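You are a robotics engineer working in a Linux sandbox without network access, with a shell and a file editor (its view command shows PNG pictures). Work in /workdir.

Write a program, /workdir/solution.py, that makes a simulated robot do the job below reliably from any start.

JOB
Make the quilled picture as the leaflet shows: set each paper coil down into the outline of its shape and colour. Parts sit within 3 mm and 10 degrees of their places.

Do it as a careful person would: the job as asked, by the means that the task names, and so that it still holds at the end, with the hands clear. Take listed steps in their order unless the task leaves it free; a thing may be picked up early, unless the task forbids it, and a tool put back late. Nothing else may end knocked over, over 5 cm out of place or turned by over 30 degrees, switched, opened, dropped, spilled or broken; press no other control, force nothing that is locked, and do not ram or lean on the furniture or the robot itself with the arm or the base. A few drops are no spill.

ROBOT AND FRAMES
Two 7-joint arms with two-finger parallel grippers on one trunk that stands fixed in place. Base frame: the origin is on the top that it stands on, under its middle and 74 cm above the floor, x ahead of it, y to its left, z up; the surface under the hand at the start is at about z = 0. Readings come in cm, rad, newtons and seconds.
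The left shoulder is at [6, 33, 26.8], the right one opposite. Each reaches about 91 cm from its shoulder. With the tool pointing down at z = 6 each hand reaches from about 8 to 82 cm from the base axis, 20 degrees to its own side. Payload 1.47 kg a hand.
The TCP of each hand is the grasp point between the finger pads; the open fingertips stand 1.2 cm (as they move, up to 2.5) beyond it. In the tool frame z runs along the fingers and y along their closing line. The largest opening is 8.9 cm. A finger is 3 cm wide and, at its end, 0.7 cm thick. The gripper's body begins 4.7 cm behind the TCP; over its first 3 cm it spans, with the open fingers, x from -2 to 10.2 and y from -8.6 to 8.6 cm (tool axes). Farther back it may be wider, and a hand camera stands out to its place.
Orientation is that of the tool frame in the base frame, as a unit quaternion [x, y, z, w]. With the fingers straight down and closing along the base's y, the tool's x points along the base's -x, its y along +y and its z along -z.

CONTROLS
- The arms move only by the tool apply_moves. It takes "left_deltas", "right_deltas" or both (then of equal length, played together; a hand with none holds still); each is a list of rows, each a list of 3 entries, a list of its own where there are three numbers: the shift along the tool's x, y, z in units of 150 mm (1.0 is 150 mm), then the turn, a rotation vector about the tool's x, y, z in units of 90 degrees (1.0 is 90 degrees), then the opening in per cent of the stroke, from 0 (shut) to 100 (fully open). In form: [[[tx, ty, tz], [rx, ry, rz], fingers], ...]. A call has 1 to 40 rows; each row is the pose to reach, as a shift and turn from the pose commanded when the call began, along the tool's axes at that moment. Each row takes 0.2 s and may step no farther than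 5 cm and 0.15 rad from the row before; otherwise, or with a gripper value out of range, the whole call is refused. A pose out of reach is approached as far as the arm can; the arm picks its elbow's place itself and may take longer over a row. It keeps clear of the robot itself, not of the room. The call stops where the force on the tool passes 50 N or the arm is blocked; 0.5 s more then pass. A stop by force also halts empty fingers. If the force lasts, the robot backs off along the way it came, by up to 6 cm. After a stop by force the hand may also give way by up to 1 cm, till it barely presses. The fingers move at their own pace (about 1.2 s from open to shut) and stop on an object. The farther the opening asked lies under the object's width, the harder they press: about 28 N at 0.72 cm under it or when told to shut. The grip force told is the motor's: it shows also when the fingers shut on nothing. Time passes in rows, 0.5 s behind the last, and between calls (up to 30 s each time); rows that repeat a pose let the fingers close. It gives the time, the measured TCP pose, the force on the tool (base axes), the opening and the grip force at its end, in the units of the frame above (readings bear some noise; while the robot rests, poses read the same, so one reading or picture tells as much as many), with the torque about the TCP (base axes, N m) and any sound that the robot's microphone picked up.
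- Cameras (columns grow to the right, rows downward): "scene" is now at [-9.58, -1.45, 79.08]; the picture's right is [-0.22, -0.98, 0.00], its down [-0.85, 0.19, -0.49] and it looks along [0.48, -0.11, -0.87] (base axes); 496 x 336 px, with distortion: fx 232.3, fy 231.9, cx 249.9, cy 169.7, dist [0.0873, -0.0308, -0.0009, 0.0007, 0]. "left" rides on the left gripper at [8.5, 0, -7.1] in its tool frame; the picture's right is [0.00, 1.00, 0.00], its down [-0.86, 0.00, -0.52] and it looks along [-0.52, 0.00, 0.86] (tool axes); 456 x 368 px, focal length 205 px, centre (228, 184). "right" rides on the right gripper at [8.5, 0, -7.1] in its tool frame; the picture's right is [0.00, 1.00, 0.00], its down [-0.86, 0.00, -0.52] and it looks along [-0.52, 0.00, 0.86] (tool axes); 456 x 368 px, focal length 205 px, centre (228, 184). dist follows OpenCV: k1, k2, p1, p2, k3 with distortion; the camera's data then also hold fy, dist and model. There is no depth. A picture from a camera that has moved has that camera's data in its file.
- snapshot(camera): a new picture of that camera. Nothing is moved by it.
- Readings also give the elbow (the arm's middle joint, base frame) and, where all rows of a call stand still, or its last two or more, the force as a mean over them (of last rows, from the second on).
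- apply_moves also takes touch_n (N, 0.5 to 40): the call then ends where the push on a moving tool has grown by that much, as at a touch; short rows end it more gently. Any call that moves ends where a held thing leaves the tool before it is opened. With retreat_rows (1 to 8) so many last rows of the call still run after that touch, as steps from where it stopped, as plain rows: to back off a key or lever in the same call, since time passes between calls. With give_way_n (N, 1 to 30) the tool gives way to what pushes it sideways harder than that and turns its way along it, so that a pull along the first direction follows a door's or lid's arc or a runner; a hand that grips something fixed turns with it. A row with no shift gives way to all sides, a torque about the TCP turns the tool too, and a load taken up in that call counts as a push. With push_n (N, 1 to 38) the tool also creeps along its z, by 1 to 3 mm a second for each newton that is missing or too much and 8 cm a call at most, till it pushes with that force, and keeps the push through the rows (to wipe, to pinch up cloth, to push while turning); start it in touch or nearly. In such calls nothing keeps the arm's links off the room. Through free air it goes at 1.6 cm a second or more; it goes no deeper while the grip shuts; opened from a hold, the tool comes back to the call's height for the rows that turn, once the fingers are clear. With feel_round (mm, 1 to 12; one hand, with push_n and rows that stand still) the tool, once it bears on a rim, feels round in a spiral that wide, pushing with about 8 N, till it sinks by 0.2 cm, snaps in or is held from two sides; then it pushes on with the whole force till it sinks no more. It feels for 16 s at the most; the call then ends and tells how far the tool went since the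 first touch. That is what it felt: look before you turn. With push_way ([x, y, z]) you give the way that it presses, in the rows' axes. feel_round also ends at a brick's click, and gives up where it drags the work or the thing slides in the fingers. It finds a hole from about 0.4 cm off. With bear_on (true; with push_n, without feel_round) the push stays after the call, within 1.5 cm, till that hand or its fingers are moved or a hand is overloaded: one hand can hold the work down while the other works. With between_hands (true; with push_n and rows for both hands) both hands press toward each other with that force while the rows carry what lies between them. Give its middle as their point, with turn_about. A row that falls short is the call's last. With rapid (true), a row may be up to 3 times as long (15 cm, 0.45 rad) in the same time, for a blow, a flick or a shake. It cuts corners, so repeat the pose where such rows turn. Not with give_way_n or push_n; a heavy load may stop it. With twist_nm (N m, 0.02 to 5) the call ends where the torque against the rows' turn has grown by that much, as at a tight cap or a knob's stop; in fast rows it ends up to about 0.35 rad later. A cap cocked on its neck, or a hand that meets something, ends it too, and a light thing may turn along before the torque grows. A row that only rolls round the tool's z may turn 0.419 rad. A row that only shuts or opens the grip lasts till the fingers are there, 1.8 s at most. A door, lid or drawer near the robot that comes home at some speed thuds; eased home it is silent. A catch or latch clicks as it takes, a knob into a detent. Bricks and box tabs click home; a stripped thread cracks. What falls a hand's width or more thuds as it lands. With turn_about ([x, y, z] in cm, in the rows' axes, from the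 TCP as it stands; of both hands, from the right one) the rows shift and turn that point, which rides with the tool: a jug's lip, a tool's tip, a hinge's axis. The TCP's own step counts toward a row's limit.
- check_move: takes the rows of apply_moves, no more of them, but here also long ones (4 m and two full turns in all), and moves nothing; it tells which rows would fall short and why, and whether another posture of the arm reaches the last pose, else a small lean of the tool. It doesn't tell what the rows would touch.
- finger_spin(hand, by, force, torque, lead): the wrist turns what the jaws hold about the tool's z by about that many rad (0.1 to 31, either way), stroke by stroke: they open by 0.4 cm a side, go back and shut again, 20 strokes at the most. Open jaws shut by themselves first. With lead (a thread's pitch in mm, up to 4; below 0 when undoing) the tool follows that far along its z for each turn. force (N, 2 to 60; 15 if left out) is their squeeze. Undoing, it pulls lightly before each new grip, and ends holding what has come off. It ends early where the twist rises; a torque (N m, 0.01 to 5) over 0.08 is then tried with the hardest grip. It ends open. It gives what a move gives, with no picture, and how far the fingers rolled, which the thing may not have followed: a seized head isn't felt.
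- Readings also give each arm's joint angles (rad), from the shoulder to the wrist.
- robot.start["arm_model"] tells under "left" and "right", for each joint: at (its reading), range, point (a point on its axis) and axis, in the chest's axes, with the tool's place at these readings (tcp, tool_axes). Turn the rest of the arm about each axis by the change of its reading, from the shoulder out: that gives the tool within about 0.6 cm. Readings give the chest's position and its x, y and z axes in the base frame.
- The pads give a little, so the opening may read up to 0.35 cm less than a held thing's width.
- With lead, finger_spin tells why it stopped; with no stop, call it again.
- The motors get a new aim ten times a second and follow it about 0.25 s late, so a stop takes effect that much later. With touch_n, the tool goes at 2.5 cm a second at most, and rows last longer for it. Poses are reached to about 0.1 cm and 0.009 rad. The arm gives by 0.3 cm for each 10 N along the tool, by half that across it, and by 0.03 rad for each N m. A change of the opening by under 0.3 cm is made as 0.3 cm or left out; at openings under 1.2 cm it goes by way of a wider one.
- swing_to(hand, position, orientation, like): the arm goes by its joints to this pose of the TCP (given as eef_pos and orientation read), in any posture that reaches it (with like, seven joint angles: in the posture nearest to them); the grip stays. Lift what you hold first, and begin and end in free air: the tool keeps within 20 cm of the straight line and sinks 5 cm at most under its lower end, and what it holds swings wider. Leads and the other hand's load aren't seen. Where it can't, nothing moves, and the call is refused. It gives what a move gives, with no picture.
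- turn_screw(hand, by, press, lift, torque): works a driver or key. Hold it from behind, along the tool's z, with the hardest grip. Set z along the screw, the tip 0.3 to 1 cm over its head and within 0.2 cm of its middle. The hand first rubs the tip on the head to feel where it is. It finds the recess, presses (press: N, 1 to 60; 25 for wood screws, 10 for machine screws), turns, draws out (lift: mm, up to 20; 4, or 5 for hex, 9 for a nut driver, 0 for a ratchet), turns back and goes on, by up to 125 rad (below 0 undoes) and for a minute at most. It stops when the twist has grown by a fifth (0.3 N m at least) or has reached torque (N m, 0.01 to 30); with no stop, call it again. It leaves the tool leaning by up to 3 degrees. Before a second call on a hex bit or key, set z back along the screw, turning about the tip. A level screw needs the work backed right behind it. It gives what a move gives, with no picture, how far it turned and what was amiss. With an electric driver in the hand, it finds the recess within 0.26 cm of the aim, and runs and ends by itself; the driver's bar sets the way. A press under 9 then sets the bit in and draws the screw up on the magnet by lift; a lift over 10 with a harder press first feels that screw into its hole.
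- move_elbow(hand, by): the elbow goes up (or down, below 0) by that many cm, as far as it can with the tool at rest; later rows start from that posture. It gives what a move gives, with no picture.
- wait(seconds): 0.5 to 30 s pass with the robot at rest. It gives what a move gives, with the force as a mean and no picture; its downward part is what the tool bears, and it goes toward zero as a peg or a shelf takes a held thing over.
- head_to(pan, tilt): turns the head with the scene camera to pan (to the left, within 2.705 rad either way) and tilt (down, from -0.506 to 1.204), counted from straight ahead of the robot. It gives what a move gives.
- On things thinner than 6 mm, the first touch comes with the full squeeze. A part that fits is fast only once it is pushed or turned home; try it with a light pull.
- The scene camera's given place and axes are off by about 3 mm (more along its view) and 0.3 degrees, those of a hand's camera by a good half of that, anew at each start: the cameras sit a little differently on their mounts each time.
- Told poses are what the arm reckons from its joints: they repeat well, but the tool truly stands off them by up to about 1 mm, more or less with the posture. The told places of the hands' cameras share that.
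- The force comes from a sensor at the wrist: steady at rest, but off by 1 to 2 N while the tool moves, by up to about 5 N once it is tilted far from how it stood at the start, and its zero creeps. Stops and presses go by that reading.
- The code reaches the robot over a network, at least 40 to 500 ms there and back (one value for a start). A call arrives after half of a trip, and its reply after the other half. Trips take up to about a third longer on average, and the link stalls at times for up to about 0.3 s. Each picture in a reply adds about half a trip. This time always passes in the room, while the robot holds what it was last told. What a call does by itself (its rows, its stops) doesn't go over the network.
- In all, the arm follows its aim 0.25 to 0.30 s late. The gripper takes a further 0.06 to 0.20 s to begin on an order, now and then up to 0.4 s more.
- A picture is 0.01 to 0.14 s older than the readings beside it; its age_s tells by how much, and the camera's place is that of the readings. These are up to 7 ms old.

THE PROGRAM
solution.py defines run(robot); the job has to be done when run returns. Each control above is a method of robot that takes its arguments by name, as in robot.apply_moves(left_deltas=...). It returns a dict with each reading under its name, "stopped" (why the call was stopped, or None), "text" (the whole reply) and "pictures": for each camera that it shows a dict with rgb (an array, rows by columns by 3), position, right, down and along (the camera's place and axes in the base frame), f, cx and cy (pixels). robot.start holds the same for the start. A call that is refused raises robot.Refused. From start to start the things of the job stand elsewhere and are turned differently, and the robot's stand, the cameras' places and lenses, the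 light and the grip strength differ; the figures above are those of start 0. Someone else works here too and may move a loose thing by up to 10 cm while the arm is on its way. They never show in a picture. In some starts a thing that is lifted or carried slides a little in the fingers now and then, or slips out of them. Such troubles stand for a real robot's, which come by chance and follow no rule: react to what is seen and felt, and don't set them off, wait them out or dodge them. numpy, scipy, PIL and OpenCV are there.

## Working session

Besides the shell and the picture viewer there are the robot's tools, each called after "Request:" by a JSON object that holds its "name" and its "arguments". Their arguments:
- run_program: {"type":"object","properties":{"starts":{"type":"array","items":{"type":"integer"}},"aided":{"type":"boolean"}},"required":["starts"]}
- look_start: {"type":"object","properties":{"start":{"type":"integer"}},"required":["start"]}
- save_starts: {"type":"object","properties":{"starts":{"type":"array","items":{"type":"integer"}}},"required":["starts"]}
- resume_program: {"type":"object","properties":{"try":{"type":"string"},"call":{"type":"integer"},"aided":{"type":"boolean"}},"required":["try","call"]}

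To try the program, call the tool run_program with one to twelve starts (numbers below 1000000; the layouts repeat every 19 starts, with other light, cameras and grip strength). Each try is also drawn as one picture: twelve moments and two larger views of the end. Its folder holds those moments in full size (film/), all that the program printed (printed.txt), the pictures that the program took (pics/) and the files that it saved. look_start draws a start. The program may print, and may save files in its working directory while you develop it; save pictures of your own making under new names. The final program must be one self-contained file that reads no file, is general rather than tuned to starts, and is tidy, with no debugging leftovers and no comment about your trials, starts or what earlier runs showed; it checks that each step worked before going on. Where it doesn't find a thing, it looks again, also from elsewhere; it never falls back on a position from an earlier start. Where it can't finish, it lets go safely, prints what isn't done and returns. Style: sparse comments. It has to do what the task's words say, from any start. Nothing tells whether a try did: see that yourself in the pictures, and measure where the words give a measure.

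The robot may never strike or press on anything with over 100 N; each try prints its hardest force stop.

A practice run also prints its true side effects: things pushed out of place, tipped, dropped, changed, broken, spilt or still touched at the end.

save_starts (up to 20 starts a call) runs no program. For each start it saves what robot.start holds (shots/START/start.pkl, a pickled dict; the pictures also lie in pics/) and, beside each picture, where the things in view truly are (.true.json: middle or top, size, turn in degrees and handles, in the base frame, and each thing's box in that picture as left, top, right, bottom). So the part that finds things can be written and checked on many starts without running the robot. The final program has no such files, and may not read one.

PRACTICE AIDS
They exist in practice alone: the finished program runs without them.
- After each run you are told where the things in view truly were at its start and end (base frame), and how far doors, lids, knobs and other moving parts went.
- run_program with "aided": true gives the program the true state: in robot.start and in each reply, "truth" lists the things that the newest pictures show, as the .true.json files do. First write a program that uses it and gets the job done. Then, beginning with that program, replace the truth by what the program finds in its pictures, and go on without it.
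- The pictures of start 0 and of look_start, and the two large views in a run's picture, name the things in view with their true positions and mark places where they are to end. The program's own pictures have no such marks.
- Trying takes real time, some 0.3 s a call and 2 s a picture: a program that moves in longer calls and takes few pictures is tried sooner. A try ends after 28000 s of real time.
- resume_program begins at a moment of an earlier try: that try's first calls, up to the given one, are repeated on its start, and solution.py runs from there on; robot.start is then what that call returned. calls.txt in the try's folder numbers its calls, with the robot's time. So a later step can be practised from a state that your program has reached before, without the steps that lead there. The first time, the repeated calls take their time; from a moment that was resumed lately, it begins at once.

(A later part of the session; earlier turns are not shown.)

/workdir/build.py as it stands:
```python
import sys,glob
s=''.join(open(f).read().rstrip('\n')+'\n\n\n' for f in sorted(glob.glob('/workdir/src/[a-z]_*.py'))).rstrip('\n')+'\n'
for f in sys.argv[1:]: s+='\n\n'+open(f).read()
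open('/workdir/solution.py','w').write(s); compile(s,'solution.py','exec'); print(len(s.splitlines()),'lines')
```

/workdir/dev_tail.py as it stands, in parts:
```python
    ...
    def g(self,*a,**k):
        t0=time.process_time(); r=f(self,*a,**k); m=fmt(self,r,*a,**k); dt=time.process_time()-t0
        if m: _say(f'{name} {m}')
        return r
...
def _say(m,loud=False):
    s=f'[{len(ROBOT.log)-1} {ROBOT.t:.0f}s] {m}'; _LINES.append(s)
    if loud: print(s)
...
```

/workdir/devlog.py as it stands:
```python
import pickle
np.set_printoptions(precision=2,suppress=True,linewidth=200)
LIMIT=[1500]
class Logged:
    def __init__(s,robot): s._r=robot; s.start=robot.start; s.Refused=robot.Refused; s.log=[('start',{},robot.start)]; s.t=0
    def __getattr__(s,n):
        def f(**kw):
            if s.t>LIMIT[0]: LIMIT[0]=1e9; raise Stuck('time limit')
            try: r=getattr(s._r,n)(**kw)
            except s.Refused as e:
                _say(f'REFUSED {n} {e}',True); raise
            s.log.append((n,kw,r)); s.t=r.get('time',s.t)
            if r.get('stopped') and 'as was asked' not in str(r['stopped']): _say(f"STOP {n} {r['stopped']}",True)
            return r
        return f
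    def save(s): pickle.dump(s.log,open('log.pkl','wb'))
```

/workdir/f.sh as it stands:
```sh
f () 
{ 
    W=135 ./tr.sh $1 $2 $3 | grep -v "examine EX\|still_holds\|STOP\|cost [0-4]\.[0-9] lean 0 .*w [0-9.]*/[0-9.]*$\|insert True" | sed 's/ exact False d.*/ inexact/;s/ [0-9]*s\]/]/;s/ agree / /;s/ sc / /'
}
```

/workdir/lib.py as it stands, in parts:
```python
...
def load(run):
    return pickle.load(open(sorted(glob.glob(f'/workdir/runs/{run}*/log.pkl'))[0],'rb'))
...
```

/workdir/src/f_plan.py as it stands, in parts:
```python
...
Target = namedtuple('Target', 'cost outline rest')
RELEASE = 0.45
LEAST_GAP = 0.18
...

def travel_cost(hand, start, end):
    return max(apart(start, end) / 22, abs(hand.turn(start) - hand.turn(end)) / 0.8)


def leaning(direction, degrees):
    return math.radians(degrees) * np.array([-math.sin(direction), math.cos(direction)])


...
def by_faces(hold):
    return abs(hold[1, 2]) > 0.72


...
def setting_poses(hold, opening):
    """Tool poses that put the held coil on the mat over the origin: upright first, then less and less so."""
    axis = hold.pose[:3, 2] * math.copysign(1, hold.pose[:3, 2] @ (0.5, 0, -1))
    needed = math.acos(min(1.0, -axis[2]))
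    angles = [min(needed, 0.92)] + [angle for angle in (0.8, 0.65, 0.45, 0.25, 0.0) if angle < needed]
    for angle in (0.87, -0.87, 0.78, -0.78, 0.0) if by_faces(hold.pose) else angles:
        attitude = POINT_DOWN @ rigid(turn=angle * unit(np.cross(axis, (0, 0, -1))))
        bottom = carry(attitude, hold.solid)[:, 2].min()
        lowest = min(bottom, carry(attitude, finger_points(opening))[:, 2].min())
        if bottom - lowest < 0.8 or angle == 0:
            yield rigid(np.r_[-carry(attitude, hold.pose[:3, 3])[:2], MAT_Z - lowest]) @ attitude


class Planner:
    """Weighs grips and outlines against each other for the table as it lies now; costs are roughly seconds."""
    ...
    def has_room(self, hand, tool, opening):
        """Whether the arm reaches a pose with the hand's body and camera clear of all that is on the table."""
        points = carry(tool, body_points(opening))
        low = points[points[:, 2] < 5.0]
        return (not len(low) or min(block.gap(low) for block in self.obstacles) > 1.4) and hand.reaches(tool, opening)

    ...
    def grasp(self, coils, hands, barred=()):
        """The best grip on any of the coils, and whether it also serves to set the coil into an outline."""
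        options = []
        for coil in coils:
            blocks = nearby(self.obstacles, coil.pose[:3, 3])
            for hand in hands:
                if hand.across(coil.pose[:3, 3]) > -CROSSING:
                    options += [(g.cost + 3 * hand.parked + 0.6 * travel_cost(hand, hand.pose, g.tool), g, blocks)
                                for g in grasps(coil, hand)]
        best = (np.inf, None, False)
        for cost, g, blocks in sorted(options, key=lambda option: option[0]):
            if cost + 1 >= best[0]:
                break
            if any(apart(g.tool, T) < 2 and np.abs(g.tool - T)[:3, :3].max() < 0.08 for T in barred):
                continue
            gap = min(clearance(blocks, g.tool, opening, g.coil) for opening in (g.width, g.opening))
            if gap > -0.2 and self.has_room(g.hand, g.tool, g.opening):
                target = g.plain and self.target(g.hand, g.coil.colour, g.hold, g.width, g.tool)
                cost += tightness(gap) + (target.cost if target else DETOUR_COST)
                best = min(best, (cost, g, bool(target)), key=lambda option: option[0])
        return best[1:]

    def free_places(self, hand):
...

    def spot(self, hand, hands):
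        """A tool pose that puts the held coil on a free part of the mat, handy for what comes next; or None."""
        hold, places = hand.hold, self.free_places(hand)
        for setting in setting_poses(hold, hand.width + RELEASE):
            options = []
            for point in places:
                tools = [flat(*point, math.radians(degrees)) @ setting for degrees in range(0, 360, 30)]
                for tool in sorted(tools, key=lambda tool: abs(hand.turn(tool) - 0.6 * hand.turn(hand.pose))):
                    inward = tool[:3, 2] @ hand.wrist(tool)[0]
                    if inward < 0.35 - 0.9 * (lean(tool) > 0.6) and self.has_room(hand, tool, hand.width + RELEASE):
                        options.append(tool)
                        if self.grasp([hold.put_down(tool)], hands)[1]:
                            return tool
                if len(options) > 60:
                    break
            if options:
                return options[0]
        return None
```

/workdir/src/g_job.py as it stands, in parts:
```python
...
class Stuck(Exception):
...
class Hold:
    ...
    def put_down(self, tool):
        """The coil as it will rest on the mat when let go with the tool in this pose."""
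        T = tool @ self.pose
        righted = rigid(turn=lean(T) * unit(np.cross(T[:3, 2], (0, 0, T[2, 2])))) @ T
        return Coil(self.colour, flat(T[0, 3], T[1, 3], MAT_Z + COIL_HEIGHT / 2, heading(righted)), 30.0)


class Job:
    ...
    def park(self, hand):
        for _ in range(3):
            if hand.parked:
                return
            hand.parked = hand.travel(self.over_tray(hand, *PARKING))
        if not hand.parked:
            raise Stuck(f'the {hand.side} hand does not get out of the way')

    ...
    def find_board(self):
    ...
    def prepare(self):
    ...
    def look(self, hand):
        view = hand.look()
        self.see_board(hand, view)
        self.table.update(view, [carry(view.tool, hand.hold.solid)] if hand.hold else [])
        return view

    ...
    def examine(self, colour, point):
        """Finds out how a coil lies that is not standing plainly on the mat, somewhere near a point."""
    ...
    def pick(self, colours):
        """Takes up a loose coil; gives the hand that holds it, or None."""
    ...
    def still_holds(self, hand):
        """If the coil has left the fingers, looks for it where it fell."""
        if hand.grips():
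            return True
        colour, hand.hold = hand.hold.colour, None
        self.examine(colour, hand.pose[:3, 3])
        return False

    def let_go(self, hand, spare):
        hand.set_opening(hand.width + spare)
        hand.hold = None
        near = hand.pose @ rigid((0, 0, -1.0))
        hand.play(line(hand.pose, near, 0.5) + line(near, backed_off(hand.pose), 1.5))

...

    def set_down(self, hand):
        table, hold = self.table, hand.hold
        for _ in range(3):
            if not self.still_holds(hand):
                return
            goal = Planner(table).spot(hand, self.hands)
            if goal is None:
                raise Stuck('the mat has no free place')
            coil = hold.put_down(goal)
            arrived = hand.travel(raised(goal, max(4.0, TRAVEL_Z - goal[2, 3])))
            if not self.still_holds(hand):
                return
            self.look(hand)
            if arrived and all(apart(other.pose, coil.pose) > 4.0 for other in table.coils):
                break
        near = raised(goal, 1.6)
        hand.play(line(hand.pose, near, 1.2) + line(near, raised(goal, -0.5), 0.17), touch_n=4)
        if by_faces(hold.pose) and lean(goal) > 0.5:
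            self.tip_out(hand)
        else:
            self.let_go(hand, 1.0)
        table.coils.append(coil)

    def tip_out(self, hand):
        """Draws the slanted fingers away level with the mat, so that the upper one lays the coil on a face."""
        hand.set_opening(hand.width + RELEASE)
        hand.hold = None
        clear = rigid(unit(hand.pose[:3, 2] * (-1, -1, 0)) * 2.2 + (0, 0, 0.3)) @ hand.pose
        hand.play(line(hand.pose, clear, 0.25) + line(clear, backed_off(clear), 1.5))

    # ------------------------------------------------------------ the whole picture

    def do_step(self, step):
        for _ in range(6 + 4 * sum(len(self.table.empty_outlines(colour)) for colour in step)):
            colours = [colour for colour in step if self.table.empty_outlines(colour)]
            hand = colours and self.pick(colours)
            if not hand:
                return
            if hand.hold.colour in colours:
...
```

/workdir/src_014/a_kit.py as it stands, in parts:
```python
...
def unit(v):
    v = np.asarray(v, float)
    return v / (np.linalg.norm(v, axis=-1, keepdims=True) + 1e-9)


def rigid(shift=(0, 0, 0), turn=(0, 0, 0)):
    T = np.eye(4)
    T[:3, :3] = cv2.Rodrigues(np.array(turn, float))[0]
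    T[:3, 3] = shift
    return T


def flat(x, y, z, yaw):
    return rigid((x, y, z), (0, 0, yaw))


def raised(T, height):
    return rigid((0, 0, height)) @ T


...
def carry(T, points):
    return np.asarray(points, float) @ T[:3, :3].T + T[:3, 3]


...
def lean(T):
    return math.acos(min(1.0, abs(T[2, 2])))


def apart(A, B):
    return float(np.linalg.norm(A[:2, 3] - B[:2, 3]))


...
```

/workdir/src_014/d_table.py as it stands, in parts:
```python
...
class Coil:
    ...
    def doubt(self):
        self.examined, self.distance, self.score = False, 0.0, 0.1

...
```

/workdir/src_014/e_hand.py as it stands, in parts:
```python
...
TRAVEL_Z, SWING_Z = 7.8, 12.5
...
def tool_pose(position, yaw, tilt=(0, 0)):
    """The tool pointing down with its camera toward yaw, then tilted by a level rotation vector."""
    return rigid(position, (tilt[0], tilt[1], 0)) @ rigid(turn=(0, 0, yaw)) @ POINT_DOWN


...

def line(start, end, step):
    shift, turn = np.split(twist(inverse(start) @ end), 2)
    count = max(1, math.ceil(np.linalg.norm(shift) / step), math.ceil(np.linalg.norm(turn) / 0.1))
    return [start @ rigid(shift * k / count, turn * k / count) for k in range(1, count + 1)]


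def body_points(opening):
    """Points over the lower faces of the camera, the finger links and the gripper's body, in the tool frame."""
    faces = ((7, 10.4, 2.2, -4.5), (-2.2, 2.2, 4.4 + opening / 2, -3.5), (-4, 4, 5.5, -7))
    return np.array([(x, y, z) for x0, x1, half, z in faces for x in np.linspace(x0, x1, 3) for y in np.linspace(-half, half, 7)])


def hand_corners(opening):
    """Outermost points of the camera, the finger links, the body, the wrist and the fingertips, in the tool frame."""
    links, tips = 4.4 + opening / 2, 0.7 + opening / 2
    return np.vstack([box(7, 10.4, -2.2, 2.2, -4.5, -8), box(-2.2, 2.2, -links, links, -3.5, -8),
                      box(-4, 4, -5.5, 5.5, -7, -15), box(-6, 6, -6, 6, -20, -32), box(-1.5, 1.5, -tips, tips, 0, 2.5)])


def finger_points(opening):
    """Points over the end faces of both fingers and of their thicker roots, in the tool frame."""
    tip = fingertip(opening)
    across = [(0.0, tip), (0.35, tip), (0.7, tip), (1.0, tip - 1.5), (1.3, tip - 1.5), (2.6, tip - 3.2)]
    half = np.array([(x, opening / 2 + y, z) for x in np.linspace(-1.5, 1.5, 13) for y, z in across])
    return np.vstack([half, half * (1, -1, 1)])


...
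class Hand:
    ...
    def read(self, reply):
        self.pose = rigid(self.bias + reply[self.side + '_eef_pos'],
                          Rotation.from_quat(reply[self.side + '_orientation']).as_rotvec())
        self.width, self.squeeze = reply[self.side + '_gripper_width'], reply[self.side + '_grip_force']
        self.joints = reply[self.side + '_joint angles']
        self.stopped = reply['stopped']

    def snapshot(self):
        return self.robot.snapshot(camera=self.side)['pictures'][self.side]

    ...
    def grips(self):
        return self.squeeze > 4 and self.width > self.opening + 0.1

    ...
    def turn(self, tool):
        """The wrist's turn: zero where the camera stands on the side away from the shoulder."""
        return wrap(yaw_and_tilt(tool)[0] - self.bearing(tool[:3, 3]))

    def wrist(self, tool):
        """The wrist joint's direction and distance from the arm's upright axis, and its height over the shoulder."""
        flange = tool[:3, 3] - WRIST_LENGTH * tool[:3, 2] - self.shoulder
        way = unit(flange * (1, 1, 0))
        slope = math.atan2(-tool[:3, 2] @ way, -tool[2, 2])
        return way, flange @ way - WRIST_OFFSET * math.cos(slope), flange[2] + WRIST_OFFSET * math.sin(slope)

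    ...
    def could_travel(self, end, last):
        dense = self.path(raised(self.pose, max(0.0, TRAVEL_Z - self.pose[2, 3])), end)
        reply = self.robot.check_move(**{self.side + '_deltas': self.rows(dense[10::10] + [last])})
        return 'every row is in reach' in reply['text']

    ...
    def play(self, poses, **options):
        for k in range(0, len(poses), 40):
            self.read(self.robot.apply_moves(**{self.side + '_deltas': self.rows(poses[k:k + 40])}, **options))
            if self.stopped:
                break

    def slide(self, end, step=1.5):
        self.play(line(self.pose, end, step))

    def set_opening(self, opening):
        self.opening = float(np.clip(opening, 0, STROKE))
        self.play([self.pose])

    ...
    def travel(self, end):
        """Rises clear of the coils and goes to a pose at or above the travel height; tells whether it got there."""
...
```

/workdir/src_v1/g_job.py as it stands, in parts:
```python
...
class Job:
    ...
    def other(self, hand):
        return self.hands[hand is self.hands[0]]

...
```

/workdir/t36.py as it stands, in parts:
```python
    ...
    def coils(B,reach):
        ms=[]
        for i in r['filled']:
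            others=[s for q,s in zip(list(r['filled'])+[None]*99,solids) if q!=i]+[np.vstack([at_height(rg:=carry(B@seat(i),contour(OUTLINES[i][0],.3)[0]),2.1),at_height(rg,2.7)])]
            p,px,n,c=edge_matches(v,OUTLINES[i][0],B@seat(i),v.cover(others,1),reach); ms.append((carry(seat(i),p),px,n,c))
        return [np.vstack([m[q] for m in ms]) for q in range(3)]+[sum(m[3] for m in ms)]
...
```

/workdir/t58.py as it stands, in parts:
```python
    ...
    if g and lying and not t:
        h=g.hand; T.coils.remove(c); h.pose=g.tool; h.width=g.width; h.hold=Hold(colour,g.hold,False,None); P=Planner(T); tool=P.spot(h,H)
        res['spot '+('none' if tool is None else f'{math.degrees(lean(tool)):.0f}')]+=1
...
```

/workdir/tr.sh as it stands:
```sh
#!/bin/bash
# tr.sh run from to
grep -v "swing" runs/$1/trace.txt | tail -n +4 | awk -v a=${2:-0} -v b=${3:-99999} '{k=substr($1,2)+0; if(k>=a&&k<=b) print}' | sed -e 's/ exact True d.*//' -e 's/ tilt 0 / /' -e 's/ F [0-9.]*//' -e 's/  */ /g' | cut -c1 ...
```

View /workdir/runs/017_start1/film.png

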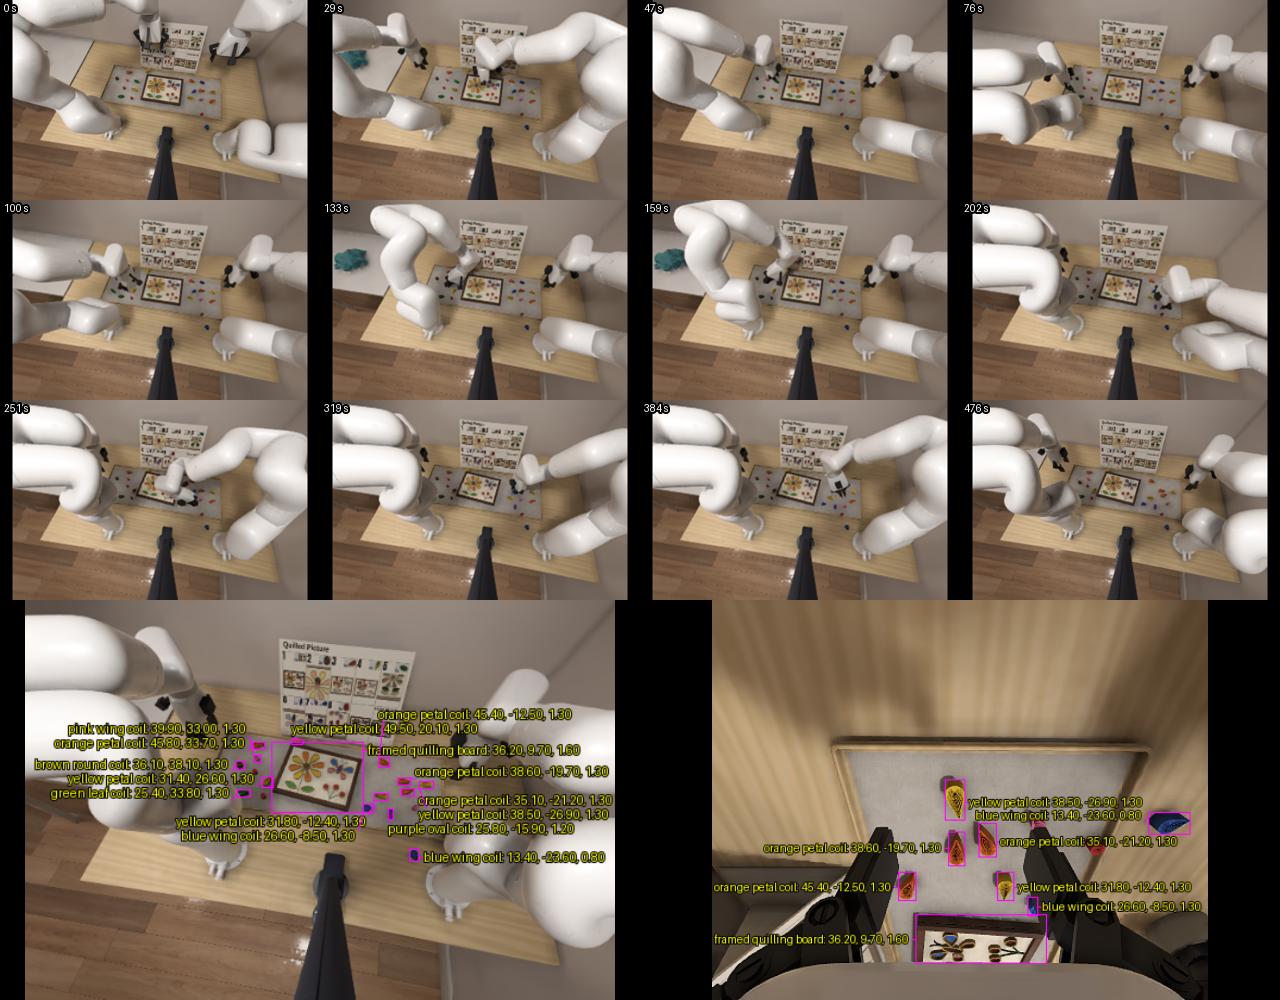

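```bash
cd /workdir; cat > exp7.py <<'E'
def _exp(j):
    j.find_board(); L,R=j.hands
    for h in j.hands: h.opening=2.05
    j.park(R); 
    for side in (1,-1):
      for deg in (50,57,62,67,72,78) if side==1 else (62,72):
        b=math.radians(-88)
        T=tool_pose(np.array([14.,16.,0]),b+side*np.pi/2,leaning(b,deg))
        T=raised(T,0.6-min(carry(T,finger_points(2.05))[:,2].min(),carry(T,body_points(2.05))[:,2].min()))
        if deg in (50,62): L.travel(raised(T,6))
        L.slide(raised(T,2.0)); L.play(line(L.pose,raised(T,-3.5),0.15),touch_n=3)
        r=ROBOT.log[-1][2]; f=carry(L.pose,finger_points(2.05))[:,2].min(); k=carry(L.pose,body_points(2.05))[:,2].min()
        L.play([raised(L.pose,-0.15)]*3); r=ROBOT.log[-1][2]
        _say(f"{deg} lean {math.degrees(lean(L.pose)):.1f} tcp {L.pose[:3,3]} tip {f:.2f} link {k:.2f} F {r['left_ft_force']} M {r['left_moment']}",True)
        if deg in (62,72): ROBOT.snapshot(camera='scene')
        L.slide(raised(L.pose,3))
Job.make_picture=_exp
E
python3 build.py devlog.py dev_tail.py exp7.py
```

```text
1881 lines
```

Request:
{"name": "run_program", "arguments": {"starts": [1], "aided": true}}

```text
start 1: the program crashed; ended at 88 s after 45 calls; force stops 0; side effects: none; picture: runs/018_start1/film.png
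truly, at the start (base frame, cm): framed quilling board middle [35.4, 7.0, 1.6], turned -90.0 degrees; brown round coil middle [39.0, 40.9, 1.3], turned -94.0 degrees; orange petal coil middle [31.7, -26.8, 1.3], turned 113.0 degrees; yellow petal coil middle [49.4, 20.1, 1.3], turned 114.0 degrees; orange petal coil middle [45.8, 33.6, 1.3], turned 107.0 degrees; yellow petal coil middle [32.1, 26.6, 1.3], turned -96.0 degrees; orange petal coil middle [38.5, -19.7, 1.3], turned 89.0 degrees; yellow petal coil middle [38.5, -26.9, 1.3], turned -82.0 degrees; orange petal coil middle [45.4, -12.6, 1.3], turned 68.0 degrees; yellow petal coil middle [31.8, -12.4, 1.3], turned -88.0 degrees; green leaf coil middle [38.9, 26.5, 1.3], turned 78.0 degrees; green leaf coil middle [25.4, 33.8, 1.3], turned -71.0 degrees; purple oval coil middle [45.3, -19.8, 1.3], turned 68.0 degrees; blue wing coil middle [13.4, -23.6, 0.8], turned 24.0 degrees; blue wing coil middle [37.2, -14.4, 1.3], turned -60.0 degrees; pink wing coil middle [39.0, 33.7, 1.3], turned -104.0 degrees
truly, at the end (base frame, cm): framed quilling board middle [35.4, 7.0, 1.6], turned -90.0 degrees; brown round coil middle [39.0, 40.9, 1.3], turned -94.0 degrees; orange petal coil middle [31.7, -26.8, 1.3], turned 113.0 degrees; yellow petal coil middle [49.4, 20.1, 1.3], turned 114.0 degrees; orange petal coil middle [45.8, 33.6, 1.3], turned 107.0 degrees; yellow petal coil middle [32.1, 26.6, 1.3], turned -96.0 degrees; orange petal coil middle [38.5, -19.7, 1.3], turned 89.0 degrees; yellow petal coil middle [38.5, -26.9, 1.3], turned -82.0 degrees; orange petal coil middle [45.4, -12.6, 1.3], turned 68.0 degrees; yellow petal coil middle [31.8, -12.4, 1.3], turned -88.0 degrees; green leaf coil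 middle [38.9, 26.5, 1.3], turned 78.0 degrees; green leaf coil middle [25.4, 33.8, 1.3], turned -71.0 degrees; purple oval coil middle [45.3, -19.8, 1.3], turned 68.0 degrees; blue wing coil middle [13.4, -23.6, 0.8], turned 24.0 degrees; blue wing coil middle [37.2, -14.4, 1.3], turned -60.0 degrees; pink wing coil middle [39.0, 33.7, 1.3], turned -104.0 degrees
[7 20s] 50 lean 50.1 tcp [14.04 15.95  2.93] tip 0.06 link 1.05 F [-0.3, 0.8, 2.8] M [-0.08, 0.05, 0.04]
[11 27s] 57 lean 56.8 tcp [13.95 15.88  2.89] tip 0.18 link 0.35 F [-0.1, 0.7, 2.8] M [-0.09, 0.03, 0.04]
[16 37s] 62 lean 61.6 tcp [14.04 15.99  3.39] tip 0.58 link 0.30 F [-0.1, 1.3, 3.6] M [-0.28, 0.01, -0.02]
[21 44s] 67 lean 66.9 tcp [14.03 15.96  4.  ] tip 0.98 link 0.39 F [1.1, -0.2, 2.7] M [-0.23, -0.04, 0.08]
[25 51s] 72 lean 71.7 tcp [14.01 16.    4.52] tip 1.34 link 0.48 F [-0.2, 1.0, 4.8] M [-0.3, 0.02, -0.03]
[30 58s] 78 lean 77.7 tcp [14.02 15.96  5.13] tip 1.77 link 0.59 F [0.1, 0.9, 4.6] M [-0.24, 0.0, -0.01]
[37 74s] 62 lean 61.6 tcp [14.02 15.98  3.4 ] tip 0.58 link 0.30 F [-0.3, 1.5, 4.5] M [-0.31, -0.02, 0.0]
[42 81s] 72 lean 71.8 tcp [13.98 15.96  4.51] tip 1.31 link 0.46 F [0.2, -0.1, 3.3] M [-0.25, -0.02, 0.02]
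Not done, these outlines are still empty: brown, orange, yellow, orange, yellow, orange, yellow, orange, yellow, green, green, purple, blue, blue, pink, pink, red, red, red
Traceback (most recent call last):
  File "solution.py", line 1858, in run
    cal=getattr(ROBOT,'cal',None); el=[(-carry(inverse(cal['table'][1]),r[s+'_elbow'])[1],i) for i,(n,kw,r) in enumerate(ROBOT.log) for s in ('right',) if cal and s+'_elbow' in r]
                                                       ~~~^^^^^^^^^
TypeError: 'function' object is not subscriptable
```

```bash
cd /workdir; sed -i "s/cal=getattr(ROBOT,'cal',None)/cal=ROBOT.__dict__.get('cal')/" dev_tail.py; sed -n '/^def settled/,/^def twins/p;/^def setting_poses/,/^class Planner/p' src_013/f_plan.py; grep -h "grip .*tilt [5-9][0-9]" runs/013*/trace.txt | sed 's/ exact.*//;s/  */ /g' | cut -c1-125 | awk '{k=$4 $6; if(n[k]++<4) print}' | head -40
```

```text
def settled(hold):
    """A coil's pose in the tool frame once the flat pads have squared it up."""
    axis = hold[:3, 2]
    return nudged(hold, np.r_[0, 0, 0, np.cross(axis, unit(axis * (1, 0, 1)))])


def approaches(coil, hand):
    """Attitudes of the tool, at the coil's place, with their costs; a lying coil is taken with a face to the camera."""
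    point = coil.pose[:3, 3]
    bearing, least = hand.bearing(point), needed_lean(hand, point)
    if lean(coil.pose) > 0.8:
        for yaw in math.atan2(coil.pose[1, 2], coil.pose[0, 2]) + np.array([0, np.pi]):
            for pitch in (14, 0):
                yield tool_pose(point, yaw, leaning(bearing, least) + leaning(yaw, pitch)), 3 * (pitch == 0)
        return
    for extra in (0, 6, 12) if least else (0,):
        for degrees in range(0, 360, 15):
            askew = KINDS[coil.colour].form != 'round' and degrees % 180 != 0
            yaw = heading(coil.pose) + math.radians(degrees)
            yield tool_pose(point, yaw, leaning(bearing, least + extra)), 2 * askew + extra / 2


def grasps(coil, hand):
    """Ways for the hand to take a coil by its upper part; in a plain grip the coil neither turns nor tips as the jaws shut."""
    lying = lean(coil.pose) > 0.8
    girth = carry(coil.pose, at_height(contour(coil.colour)[0], 0 if lying else COIL_HEIGHT / 2))
    shifts = {0.7: 0, 0: 3, -0.7: 6} if lying else {0: 0, 0.5: 0.6, -0.5: 0.6, 0.95: 2.5, -0.95: 2.5}
    depths = {0.45: 0, 0.15: 5, -0.1: 10} if lying else {0.8: 0, 0.42: 5}
    for axes, cost in approaches(coil, hand):
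        ring = carry(inverse(axes), girth)
        one, other = ring[ring[:, 1].argmin()], ring[ring[:, 1].argmax()]
        width = other[1] - one[1]
        turning = abs(other[0] - one[0]) > 0.2 * width
        plain = lean(axes) < 0.02 and not coil.examined and not turning
        roll = abs(axes[:3, 1] @ coil.pose[:3, 2])
        cost += 40 * roll + 25 * turning + 8 * (width > KINDS[coil.colour].width + 0.4)
        cost += 4 * max(0.0, abs(hand.turn(axes)) - 2.2)
        for shift, depth, spare in itertools.product(shifts, depths, (1.1, 0.6)):
            centre = (one + other) / 2 + (shift, 0, 0)
            centre[2] = max(one[2], other[2]) + depth - fingertip(width)
            tool = axes @ rigid(centre)
            repeats = sum(apart(tool, old) < 1 and abs(wrap(heading(tool) - heading(old))) < 0.4 for old in coil.failed)
            yield Grasp(cost + shifts[shift] + depths[depth] + 2.5 * (spare < 1) + 12 * repeats, coil, hand, tool, width,
                        width + spare + 2 * abs(depth) * roll, settled(inverse(tool) @ coil.pose), plain)


def twins(colour):
def setting_poses(hold, opening):
    """Tool poses that put the held coil on the mat over the origin: upright first, then less and less so."""
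    axis = hold.pose[:3, 2] * np.sign(hold.pose[:3, 2] @ (0.5, 0, -1))
    needed = math.acos(min(1.0, -axis[2]))
    for angle in [min(needed, 0.92)] + [angle for angle in (0.8, 0.65, 0.45, 0.25, 0.0) if angle < needed]:
        attitude = POINT_DOWN @ rigid(turn=angle * unit(np.cross(axis, (0, 0, -1))))
        bottom = carry(attitude, hold.solid)[:, 2].min()
        lowest = min(bottom, carry(attitude, finger_points(opening))[:, 2].min() - 0.1)
        if bottom - lowest < 0.8 or angle == 0:
            yield rigid(np.r_[-carry(attitude, hold.pose[:3, 3])[:2], MAT_Z - lowest]) @ attitude


class Planner:
[143 215s] grip True right orange at [47.52 -8.28 1.5 ] tilt 89 sc 0.93 cost 16.0 lean 0 turn -119 w 4.15/2.95 F 17.1
[173 263s] grip True right orange at [47.11 -8.21 1.5 ] tilt 89 sc 0.92 cost 16.0 lean 0 turn -119 w 4.16/4.16 F 18.4
[92 162s] grip True right orange at [26.11 -4.01 3.5 ] tilt 71 sc 0.97 cost 21.0 lean 0 turn 15 w 4.03/3.08 F 16.8
[106 185s] grip True right orange at [26.31 -4.5 3.18] tilt 89 sc 0.94 cost 21.0 lean 0 turn 20 w 4.14/3.08 F 17.0
[424 766s] grip False right orange at [27.89 -5.24 3.14] tilt 90 sc 0.95 cost 16.0 lean 0 turn 33 w 4.20/5.33 F 0.0 FAILED
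[436 785s] grip False right orange at [27.9 -5.36 3.17] tilt 90 sc 0.94 cost 17.3 lean 0 turn -145 w 4.20/5.33 F 0.1 FAILED
[448 803s] grip False right orange at [27.89 -5.36 3.16] tilt 89 sc 0.92 cost 22.0 lean 0 turn 34 w 4.20/5.33 F 0.1 FAILED
[460 822s] grip False right orange at [27.89 -5.36 3.18] tilt 89 sc 0.93 cost 23.3 lean 0 turn -147 w 4.20/5.33 F 0.1 FAILED
[526 930s] grip True right yellow at [29.01 -4.64 3.3 ] tilt 73 sc 0.91 cost 16.0 lean 0 turn 17 w 4.19/4.19 F 17.4
[1224 2501s] grip True right green at [30.98 10.15 3.15] tilt 89 sc 0.88 cost 21.0 lean 0 turn 97 w 4.01/2.83 F 16.4
[1236 2524s] grip True right green at [30.42 9.7 3.24] tilt 73 sc 0.86 cost 16.0 lean 0 turn 99 w 4.19/4.21 F 18.4
[1456 2977s] grip True right green at [ 28.91 -18.19 1.46] tilt 90 sc 0.97 cost 11.0 lean 0 turn -62 w 4.19/4.16 F 17.9
```

```bash
cd /workdir; python3 -c "import mujoco" 2>&1; python3 - <<'E'
from lib import *
for run,cases in (('017_start12',[(248,(27.54,-20.67)),(268,(27.39,-20.57)),(288,(27.57,-20.68)),(152,(19.7,-12.54)),(172,(19.79,-12.64))]),('017_start1',[(248,(29.15,-23.76)),(93,(34.24,31.96)),(128,(25.83,-16.14))])):
  L=load(run)
  for i,p in cases:
    n,kw,r=L[i]; s='left' if 'left_deltas' in kw else 'right'; T=rigid(r[s+'_eef_pos'],Rotation.from_quat(r[s+'_orientation']).as_rotvec())
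    r2=L[i+1][2]; T2=rigid(r2[s+'_eef_pos'],Rotation.from_quat(r2[s+'_orientation']).as_rotvec()); w=r2[s+'_gripper_width']
    way=unit(-T[:3,2]*(1,1,0)); up=np.sign(T[2,1]); u=carry(T,(0,up*.8,2.48)); u2=carry(T2,(0,up*w/2,2.48))
    print(i,'upper tip z',(u[2]-.5).round(2),(u2[2]-.5).round(2),'coil ahead of upper tip',((np.r_[p,0]-u)@way).round(2))
E
```

```text
248 upper tip z 1.93 2.12 coil ahead of upper tip -0.7
268 upper tip z 1.91 2.09 coil ahead of upper tip -0.69
288 upper tip z 1.95 2.11 coil ahead of upper tip -0.74
152 upper tip z 1.79 1.99 coil ahead of upper tip -0.35
172 upper tip z 1.79 1.99 coil ahead of upper tip -0.4
248 upper tip z 1.87 2.05 coil ahead of upper tip 1.05
93 upper tip z 1.96 2.13 coil ahead of upper tip 0.95
128 upper tip z 1.78 1.96 coil ahead of upper tip -0.53
```

```bash
cd /workdir; python3 - <<'E'
s=open('src/e_hand.py').read()
s=s.replace("(-2.2, 2.2, 4.4 + opening / 2, -3.5)","(-2.2, 2.2, 4.8 + opening / 2, -3.5)").replace("links, tips = 4.4 + opening / 2","links, tips = 4.8 + opening / 2")
s=s.replace('''def line(start''','''def drawn_away(tool, distance):
    """A slanted tool moved level toward its wrist."""
    return rigid(distance * unit(tool[:3, 2] * (-1, -1, 0))) @ tool


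def line(start''')
open('src/e_hand.py','w').write(s)
s=open('src/f_plan.py').read()
s=s.replace("(0.87, -0.87, 0.78, -0.78, 0.0)","(0.85, -0.85, 0.78, -0.78, 0.0)")
s=s.replace("RELEASE = 0.45","RELEASE, SWEEP = 0.45, 2.4")
a=s.index('    def spot(')
s=s[:a]+'''    def spot(self, hand, hands, barred):
        """A tool pose that puts the held coil on a free part of the mat, handy for what comes next; or None."""
        hold, places, opening = hand.hold, self.free_places(hand), hand.width + RELEASE
        for setting in setting_poses(hold, opening):
            options = []
            for point in places:
                tools = [flat(*point, math.radians(degrees)) @ setting for degrees in range(0, 360, 30)]
                for tool in sorted(tools, key=lambda tool: abs(hand.turn(tool) - 0.6 * hand.turn(hand.pose))):
                    steep = lean(tool) > 0.6
                    if tool[:3, 2] @ hand.wrist(tool)[0] > 0.35 - 0.9 * steep or among(tool, barred, 6, 0.4):
                        continue
                    if all(self.has_room(hand, drawn_away(tool, way), opening) for way in (0, SWEEP)[:1 + steep]):
                        options.append(tool)
                        if self.grasp([hold.put_down(tool)], hands)[1]:
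                            return tool
                if len(options) > 60:
                    break
            if options:
                return options[0]
        return None
'''
s=s.replace("if any(apart(g.tool, T) < 2 and np.abs(g.tool - T)[:3, :3].max() < 0.08 for T in barred):","if among(g.tool, barred, 2, 0.08):")
s=s.replace('''def travel_cost(''','''def among(tool, poses, distance, turn):
    return any(apart(tool, T) < distance and np.abs(tool - T)[:3, :3].max() < turn for T in poses)


def travel_cost(''')
open('src/f_plan.py','w').write(s)
s=open('src/g_job.py').read()
a=s.index('    def set_down('); b=s.index('    # ------------------------------------------------------------ the whole')
s=s[:a]+'''    def over_free_place(self, hand):
        """Carries the coil over a free part of the mat; gives the pose in which to let go, or None if it was lost."""
        barred = []
        for _ in range(12):
            if not self.still_holds(hand):
                return None
            goal = Planner(self.table).spot(hand, self.hands, barred)
            if goal is None:
                break
            above, coil = raised(goal, max(4.0, TRAVEL_Z - goal[2, 3])), hand.hold.put_down(goal)
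            if (lean(goal) < 0.3 or hand.could_travel(above, goal)) and hand.travel(above) and hand.grips():
                self.look(hand)
                if all(apart(other.pose, coil.pose) > 4.0 for other in self.table.coils):
                    return goal
            barred.append(goal)
        raise Stuck('the mat has no free place')

    def set_down(self, hand):
        goal = self.over_free_place(hand)
        if goal is None:
            return
        self.table.coils.append(hand.hold.put_down(goal))
        near = raised(goal, 1.6)
        hand.play(line(hand.pose, near, 1.2) + line(near, raised(goal, -0.5), 0.17), touch_n=4)
        if by_faces(hand.hold.pose) and lean(goal) > 0.6:
            self.tip_out(hand)
        else:
            self.let_go(hand, 1.0)

    def tip_out(self, hand):
        """Draws the slanted, barely parted fingers along the mat, so that the upper one lays the coil on a face."""
        hand.set_opening(hand.width + 0.15)
        hand.hold = None
        hand.slide(drawn_away(hand.pose, 1.0), 0.15)
        hand.opening += RELEASE
        clear = raised(drawn_away(hand.pose, SWEEP - 1.0), 0.3)
        hand.play(line(hand.pose, clear, 0.25) + line(clear, raised(clear, TRAVEL_Z - clear[2, 3]), 1.2))

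'''+s[b:]
open('src/g_job.py','w').write(s)
E
cat > exp5.py <<'E'
def _exp(j):
    j.prepare(); T=j.table
    for colour in ['purple','pink','green','red','yellow']:
        c=None
        for k in range(6 if colour in ('purple','pink') else 2):
            keep=[x for x in T.coils if x.colour==colour and c and x is not c]
            for x in keep: x.failed=[x.pose]*9
            hand=j.pick([colour])
            for x in keep: x.failed=[]
            if not hand: break
            if not by_faces(hand.hold.pose): hand.hold.pose=hand.hold.pose@rigid(turn=np.pi/2*unit(np.cross((0,0,1),hand.hold.pose[1,:3])))
            j.set_down(hand); c=T.coils[-1]; p=c.pose[:3,3]
            c.doubt(); j.examine(colour,p); c=min((x for x in T.coils if x.colour==colour),key=lambda x:apart(x.pose,rigid(p))); c.examined=c.lying; c.score=1
Job.make_picture=_exp
E
python3 build.py devlog.py dev_tail.py exp5.py; sed -i 's/tool=P.spot(h,H)/tool=P.spot(h,H,[])/' t58.py; python3 t58.py 2 50
```

```text
1897 lines
[('lying board ok', 3), ('lying mat ok', 8), ('spot 49', 11), ('up board ok', 22), ('up mat ok', 16), ('up mat tight', 1)] [] 18.705920219421387
```

Request:
{"name": "run_program", "arguments": {"starts": [1,12], "aided": true}}

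```text
start 1: the program ran to its end; ended at 653 s after 395 calls; force stops 0; side effects: none; picture: runs/019_start1/film.png
truly, at the start (base frame, cm): framed quilling board middle [35.4, 7.0, 1.6], turned -90.0 degrees; brown round coil middle [39.0, 40.9, 1.3], turned -94.0 degrees; orange petal coil middle [31.7, -26.8, 1.3], turned 113.0 degrees; yellow petal coil middle [49.4, 20.1, 1.3], turned 114.0 degrees; orange petal coil middle [45.8, 33.6, 1.3], turned 107.0 degrees; yellow petal coil middle [32.1, 26.6, 1.3], turned -96.0 degrees; orange petal coil middle [38.5, -19.7, 1.3], turned 89.0 degrees; yellow petal coil middle [38.5, -26.9, 1.3], turned -82.0 degrees; orange petal coil middle [45.4, -12.6, 1.3], turned 68.0 degrees; yellow petal coil middle [31.8, -12.4, 1.3], turned -88.0 degrees; green leaf coil middle [38.9, 26.5, 1.3], turned 78.0 degrees; green leaf coil middle [25.4, 33.8, 1.3], turned -71.0 degrees; purple oval coil middle [45.3, -19.8, 1.3], turned 68.0 degrees; blue wing coil middle [13.4, -23.6, 0.8], turned 24.0 degrees; blue wing coil middle [37.2, -14.4, 1.3], turned -60.0 degrees; pink wing coil middle [39.0, 33.7, 1.3], turned -104.0 degrees
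truly, at the end (base frame, cm): framed quilling board middle [35.4, 7.1, 1.6], turned -91.0 degrees; brown round coil middle [39.0, 41.0, 1.3], turned -94.0 degrees; orange petal coil middle [31.7, -26.8, 1.3], turned 113.0 degrees; yellow petal coil middle [49.4, 20.2, 1.3], turned 114.0 degrees; orange petal coil middle [45.8, 33.7, 1.3], turned 107.0 degrees; yellow petal coil middle [34.6, 25.6, 1.3], turned -114.0 degrees; orange petal coil middle [38.6, -19.6, 1.3], turned 89.0 degrees; yellow petal coil middle [38.5, -26.8, 1.3], turned -82.0 degrees; orange petal coil middle [45.4, -12.5, 1.3], turned 68.0 degrees; yellow petal coil middle [23.2, -14.5, 1.3], turned 80.0 degrees; green leaf coil middle [32.5, 40.6, 1.3], turned 0.0 degrees; green leaf coil middle [25.5, 33.9, 1.3], turned -72.0 degrees; purple oval coil middle [27.2, -21.9, 1.2], turned 178.0 degrees; blue wing coil middle [13.4, -23.6, 0.8], turned 24.0 degrees; blue wing coil middle [38.0, -14.0, 1.3], turned -63.0 degrees; pink wing coil middle [39.0, 33.8, 1.3], turned -104.0 degrees
Not done, these outlines are still empty: brown, orange, yellow, orange, yellow, orange, yellow, orange, yellow, green, green, purple, blue, blue, pink, pink, red, red, red
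{'EXAMINE': 19, 'set_down': 18, '] swing': 13, 'TOPPLE': 18} sim 653s cpu 45s calls 396

start 12: the program ran to its end; ended at 670 s after 398 calls; force stops 0; side effects: none; picture: runs/019_start12/film.png
truly, at the start (base frame, cm): framed quilling board middle [30.7, 9.2, 1.6], turned -177.0 degrees; brown round coil middle [34.0, 41.1, 1.3], turned -94.0 degrees; orange petal coil middle [26.7, -26.7, 1.3], turned 113.0 degrees; yellow petal coil middle [39.7, 25.2, 1.3], turned -118.0 degrees; orange petal coil middle [40.8, 33.8, 1.3], turned 107.0 degrees; yellow petal coil middle [27.1, 26.7, 1.3], turned -96.0 degrees; orange petal coil middle [33.5, -19.5, 1.3], turned 89.0 degrees; yellow petal coil middle [33.5, -26.7, 1.3], turned -82.0 degrees; orange petal coil middle [40.3, -6.5, 1.3], turned 90.0 degrees; yellow petal coil middle [26.8, -12.3, 1.3], turned -88.0 degrees; green leaf coil middle [32.7, 24.0, 1.3], turned -161.0 degrees; green leaf coil middle [20.4, 34.0, 1.3], turned -71.0 degrees; purple oval coil middle [40.3, -19.6, 1.3], turned 68.0 degrees; blue wing coil middle [16.6, -29.9, 1.3], turned -93.0 degrees; blue wing coil middle [36.1, -13.3, 1.3], turned -15.0 degrees; pink wing coil middle [34.0, 33.9, 1.3], turned -104.0 degrees
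truly, at the end (base frame, cm): framed quilling board middle [30.9, 10.0, 1.6], turned -177.0 degrees; brown round coil middle [36.0, 43.0, 1.3], turned -91.0 degrees; orange petal coil middle [26.7, -25.8, 1.3], turned 113.0 degrees; yellow petal coil middle [40.1, 26.0, 1.3], turned -118.0 degrees; orange petal coil middle [41.2, 34.6, 1.3], turned 106.0 degrees; yellow petal coil middle [30.6, 43.5, 1.3], turned 11.0 degrees; orange petal coil middle [33.6, -18.7, 1.3], turned 89.0 degrees; yellow petal coil middle [33.5, -25.9, 1.3], turned -82.0 degrees; orange petal coil middle [40.5, -5.7, 1.3], turned 90.0 degrees; yellow petal coil middle [29.1, -11.6, 1.3], turned -88.0 degrees; green leaf coil middle [30.8, 37.5, 1.3], turned -59.0 degrees; green leaf coil middle [20.8, 34.9, 1.3], turned -72.0 degrees; purple oval coil middle [19.5, -6.6, 1.2], turned 88.0 degrees; blue wing coil middle [16.7, -29.0, 1.3], turned -94.0 degrees; blue wing coil middle [36.2, -12.5, 1.3], turned -15.0 degrees; pink wing coil middle [36.0, 32.8, 1.3], turned -103.0 degrees
Not done, these outlines are still empty: brown, orange, yellow, orange, yellow, orange, yellow, orange, yellow, green, green, purple, blue, blue, pink, pink, red, red, red
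{'EXAMINE': 18, 'set_down': 18, '] swing': 11, 'TOPPLE': 18} sim 670s cpu 48s calls 399
```

```bash
cd /workdir; source f.sh; for s in 1 12; do ./tr.sh 019_start$s | grep -v "examine EX\|TOPPLE\|set_down" | sed 's/ exact.*//' | cut -c1-100; done
```

```text
[34 51s] grip True right purple at [ 45.41 -19.88 1.3 ] sc 0.96 cost 0.3 lean 0 turn -131 w 1.28/1.2
[48 80s] locate purple [ 27.18 -19.84 1.2 ] tilt 88 yaw -0 agree 0.96
[53 88s] grip True right purple at [ 27.18 -19.84 1.2 ] tilt 88 sc 1.00 cost 0.4 lean 0 turn -32 w 1
[68 115s] locate purple [ 25.79 -19.18 1.2 ] tilt 89 yaw 178 agree 0.97
[75 123s] grip True right purple at [ 25.79 -19.18 1.2 ] tilt 89 sc 1.00 cost 0.1 lean 0 turn -37 w 
[88 148s] locate purple [ 27.14 -22.33 1.19] tilt 89 yaw -4 agree 0.94
[95 156s] grip True right purple at [ 27.14 -22.33 1.19] tilt 89 sc 1.00 cost 0.1 lean 0 turn -30 w 
[112 184s] locate purple [ 25.8 -19.16 1.2 ] tilt 89 yaw -180 agree 0.95
[119 192s] grip True right purple at [ 25.8 -19.16 1.2 ] tilt 89 sc 1.00 cost 0.2 lean 0 turn -34 w 
[138 222s] locate purple [ 25.77 -20.74 1.19] tilt 89 yaw 1 agree 0.94
[145 230s] grip True right purple at [ 25.77 -20.74 1.19] tilt 89 sc 1.00 cost 0.2 lean 0 turn -31 w
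[158 256s] locate purple [ 27.22 -22.05 1.19] tilt 89 yaw 178 agree 0.94
[165 266s] grip True right pink at [ 31.66 -19.35 1.3 ] sc 0.93 cost 0.0 lean 0 turn -99 w 1.60/1.60
[178 288s] locate pink [ 34.15 -18.14 1.38] tilt 90 yaw 143 agree 0.90
[183 295s] grip True right pink at [ 34.15 -18.14 1.38] tilt 90 sc 1.00 cost 0.1 lean 0 turn 115 w 1
[196 318s] locate pink [ 24.96 -16.43 1.36] tilt 90 yaw 61 agree 0.89
[201 326s] grip True right pink at [ 24.96 -16.43 1.36] tilt 90 sc 1.00 cost 0.0 lean 0 turn 20 w 1.
[214 348s] locate pink [ 24.89 -16.41 1.35] tilt 90 yaw 62 agree 0.92
[219 356s] grip True right pink at [ 24.89 -16.41 1.35] tilt 90 sc 1.00 cost 0.1 lean 0 turn 20 w 1.
[232 379s] locate pink [ 32.86 -19.24 1.36] tilt 90 yaw -30 agree 0.99
[237 386s] grip True right pink at [ 32.86 -19.24 1.36] tilt 90 sc 1.00 cost 0.0 lean 0 turn 122 w 1
[252 413s] locate pink [ 25.06 -16.34 1.35] tilt 89 yaw -121 agree 0.96
[257 421s] grip True right pink at [ 25.06 -16.34 1.35] tilt 89 sc 1.00 cost 0.1 lean 0 turn 18 w 1.
[270 444s] locate pink [ 32.92 -19.24 1.37] tilt 90 yaw 151 agree 0.99
[276 455s] grip True left green at [38.94 26.53 1.3 ] sc 0.94 cost 0.0 lean 0 turn 89 w 1.80/1.80
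[291 482s] locate green NONE
[296 489s] grip True left green at [32.5 40.61 1.3 ] sc 0.97 cost 0.0 lean 0 turn -16 w 1.80/1.80
[309 511s] locate green NONE
[314 518s] grip True left red at [32.18 33.88 1.3 ] sc 0.99 cost 0.0 lean 0 turn 103 w 1.68/1.67
[329 548s] locate red [28.72 31.4 1.32] tilt 1 yaw 9 agree 1.00
[336 555s] grip True left red at [28.72 31.4 1.32] tilt 1 sc 1.00 cost 0.1 lean 0 turn 73 w 1.68/1.6
[349 576s] locate red NONE
[355 584s] locate yellow [34.18 24.59 1.5 ] tilt 89 yaw -114 agree 0.91
[361 593s] grip True right yellow at [ 31.9 -13.61 1.3 ] sc 0.85 cost 0.0 lean 0 turn -124 w 2.00/2.
[374 614s] locate yellow NONE
[379 620s] grip True right yellow at [ 23.35 -14.12 1.3 ] sc 0.91 cost 0.0 lean 0 turn 44 w 2.00/2.0
[394 648s] locate yellow NONE
[0] elbow (np.float64(54.979071881481474), 0)
[32 52s] grip True right purple at [ 40.47 -19.77 1.3 ] sc 0.94 cost 0.0 lean 0 turn 47 w 1.28/1.27
[45 78s] locate purple [22.44 -7.76 1.19] tilt 89 yaw -91 agree 0.98
[50 86s] grip True right purple at [22.44 -7.76 1.19] tilt 89 sc 1.00 cost 0.1 lean 0 turn 33 w 1.60
[63 112s] locate purple [21.28 -7.76 1.31] tilt 56 yaw -90 agree 0.70
[68 120s] grip True right purple at [21.28 -7.76 1.31] tilt 56 sc 1.00 cost 8.3 lean 0 turn 33 w 1.3
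[81 143s] locate purple [21.17 -7.78 1.22] tilt 88 yaw 88 agree 0.99
[86 151s] grip True right purple at [21.17 -7.78 1.22] tilt 88 sc 1.00 cost 0.5 lean 0 turn 29 w 1.6
[101 180s] locate purple [19.62 -7.79 1.19] tilt 90 yaw -90 agree 0.98
[106 188s] grip True right purple at [19.62 -7.79 1.19] tilt 90 sc 1.00 cost 0.1 lean 0 turn 29 w 1.
[119 211s] locate purple [19.68 -7.86 1.18] tilt 89 yaw 91 agree 0.97
[124 220s] grip True right purple at [19.68 -7.86 1.18] tilt 89 sc 1.00 cost 0.2 lean 0 turn 29 w 1.
[137 246s] locate purple [19.54 -7.63 1.19] tilt 89 yaw 89 agree 0.99
[144 254s] grip True right pink at [ 26.76 -19.26 1.3 ] sc 0.94 cost 0.0 lean 0 turn 76 w 1.60/1.61
[159 281s] locate pink [ 22.62 -14.31 1.38] tilt 89 yaw 77 agree 0.97
[166 290s] grip True right pink at [ 22.62 -14.31 1.38] tilt 89 sc 1.00 cost 0.3 lean 0 turn 28 w 1.
[179 314s] locate pink [ 24.85 -19.27 1.36] tilt 89 yaw -179 agree 0.98
[186 323s] grip True right pink at [ 24.85 -19.27 1.36] tilt 89 sc 1.00 cost 0.3 lean 0 turn -34 w 1
[205 354s] locate pink [ 24.94 -19.37 1.39] tilt 90 yaw -179 agree 0.98
[212 364s] grip True right pink at [ 24.94 -19.37 1.39] tilt 90 sc 1.00 cost 0.0 lean 0 turn -35 w 1
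[227 393s] locate pink [ 24.88 -19.26 1.36] tilt 90 yaw -1 agree 0.95
[234 401s] grip True right pink at [ 24.88 -19.26 1.36] tilt 90 sc 1.00 cost 0.1 lean 0 turn -37 w 1
[247 428s] locate pink [ 24.89 -19.24 1.4 ] tilt 90 yaw -179 agree 0.98
[254 436s] grip True right pink at [ 24.89 -19.24 1.4 ] tilt 90 sc 1.00 cost 0.1 lean 0 turn -34 w 1
[269 465s] locate pink [ 24.86 -19.14 1.37] tilt 90 yaw -0 agree 0.93
[275 475s] grip True left green at [32.77 24.03 1.3 ] sc 0.94 cost 0.0 lean 0 turn 38 w 1.80/1.80
[276 475s] could_travel no left hand would fall short: row 6, 7 (row 6: the arm would meet the other
[289 498s] locate green NONE
[294 505s] grip True left green at [30.52 37.99 1.3 ] sc 0.93 cost 0.0 lean 0 turn 19 w 1.80/1.80
[295 505s] could_travel no left hand would fall short: row 6, 7 (row 6: the arm would meet the other
[310 533s] locate green [30.39 36.74 1.23] tilt 2 yaw -59 agree 0.95
[317 544s] grip True left red at [27.21 33.99 1.3 ] sc 0.95 cost 0.1 lean 4 turn -3 w 1.68/1.67
[318 544s] could_travel no left hand would fall short: row 6, 7 (row 6: the arm would meet the other
[331 570s] locate red [28. 42.75 1.34] yaw -3 agree 1.00
[338 578s] grip True left red at [28. 42.75 1.34] sc 1.00 cost 0.1 lean 0 turn -102 w 1.68/1.67
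[353 604s] locate red NONE
[360 612s] grip True left yellow at [27.22 26.06 1.3 ] sc 0.94 cost 0.0 lean 0 turn 102 w 2.00/2.01
[361 612s] could_travel no left hand would fall short: row 6, 7 (row 6: the arm would meet the other
[374 635s] locate yellow [26.9 45.09 1.55] tilt 82 yaw 156 agree 0.34
[381 642s] grip True left yellow at [26.9 45.09 1.55] tilt 82 sc 1.00 cost 2.1 lean 0 turn -54 w 1.5
[382 642s] could_travel no left hand would fall short: row 6, 7 (row 6: the arm would meet the other
[397 668s] locate yellow NONE
[0] elbow (np.float64(49.41735991906812), 152)
```

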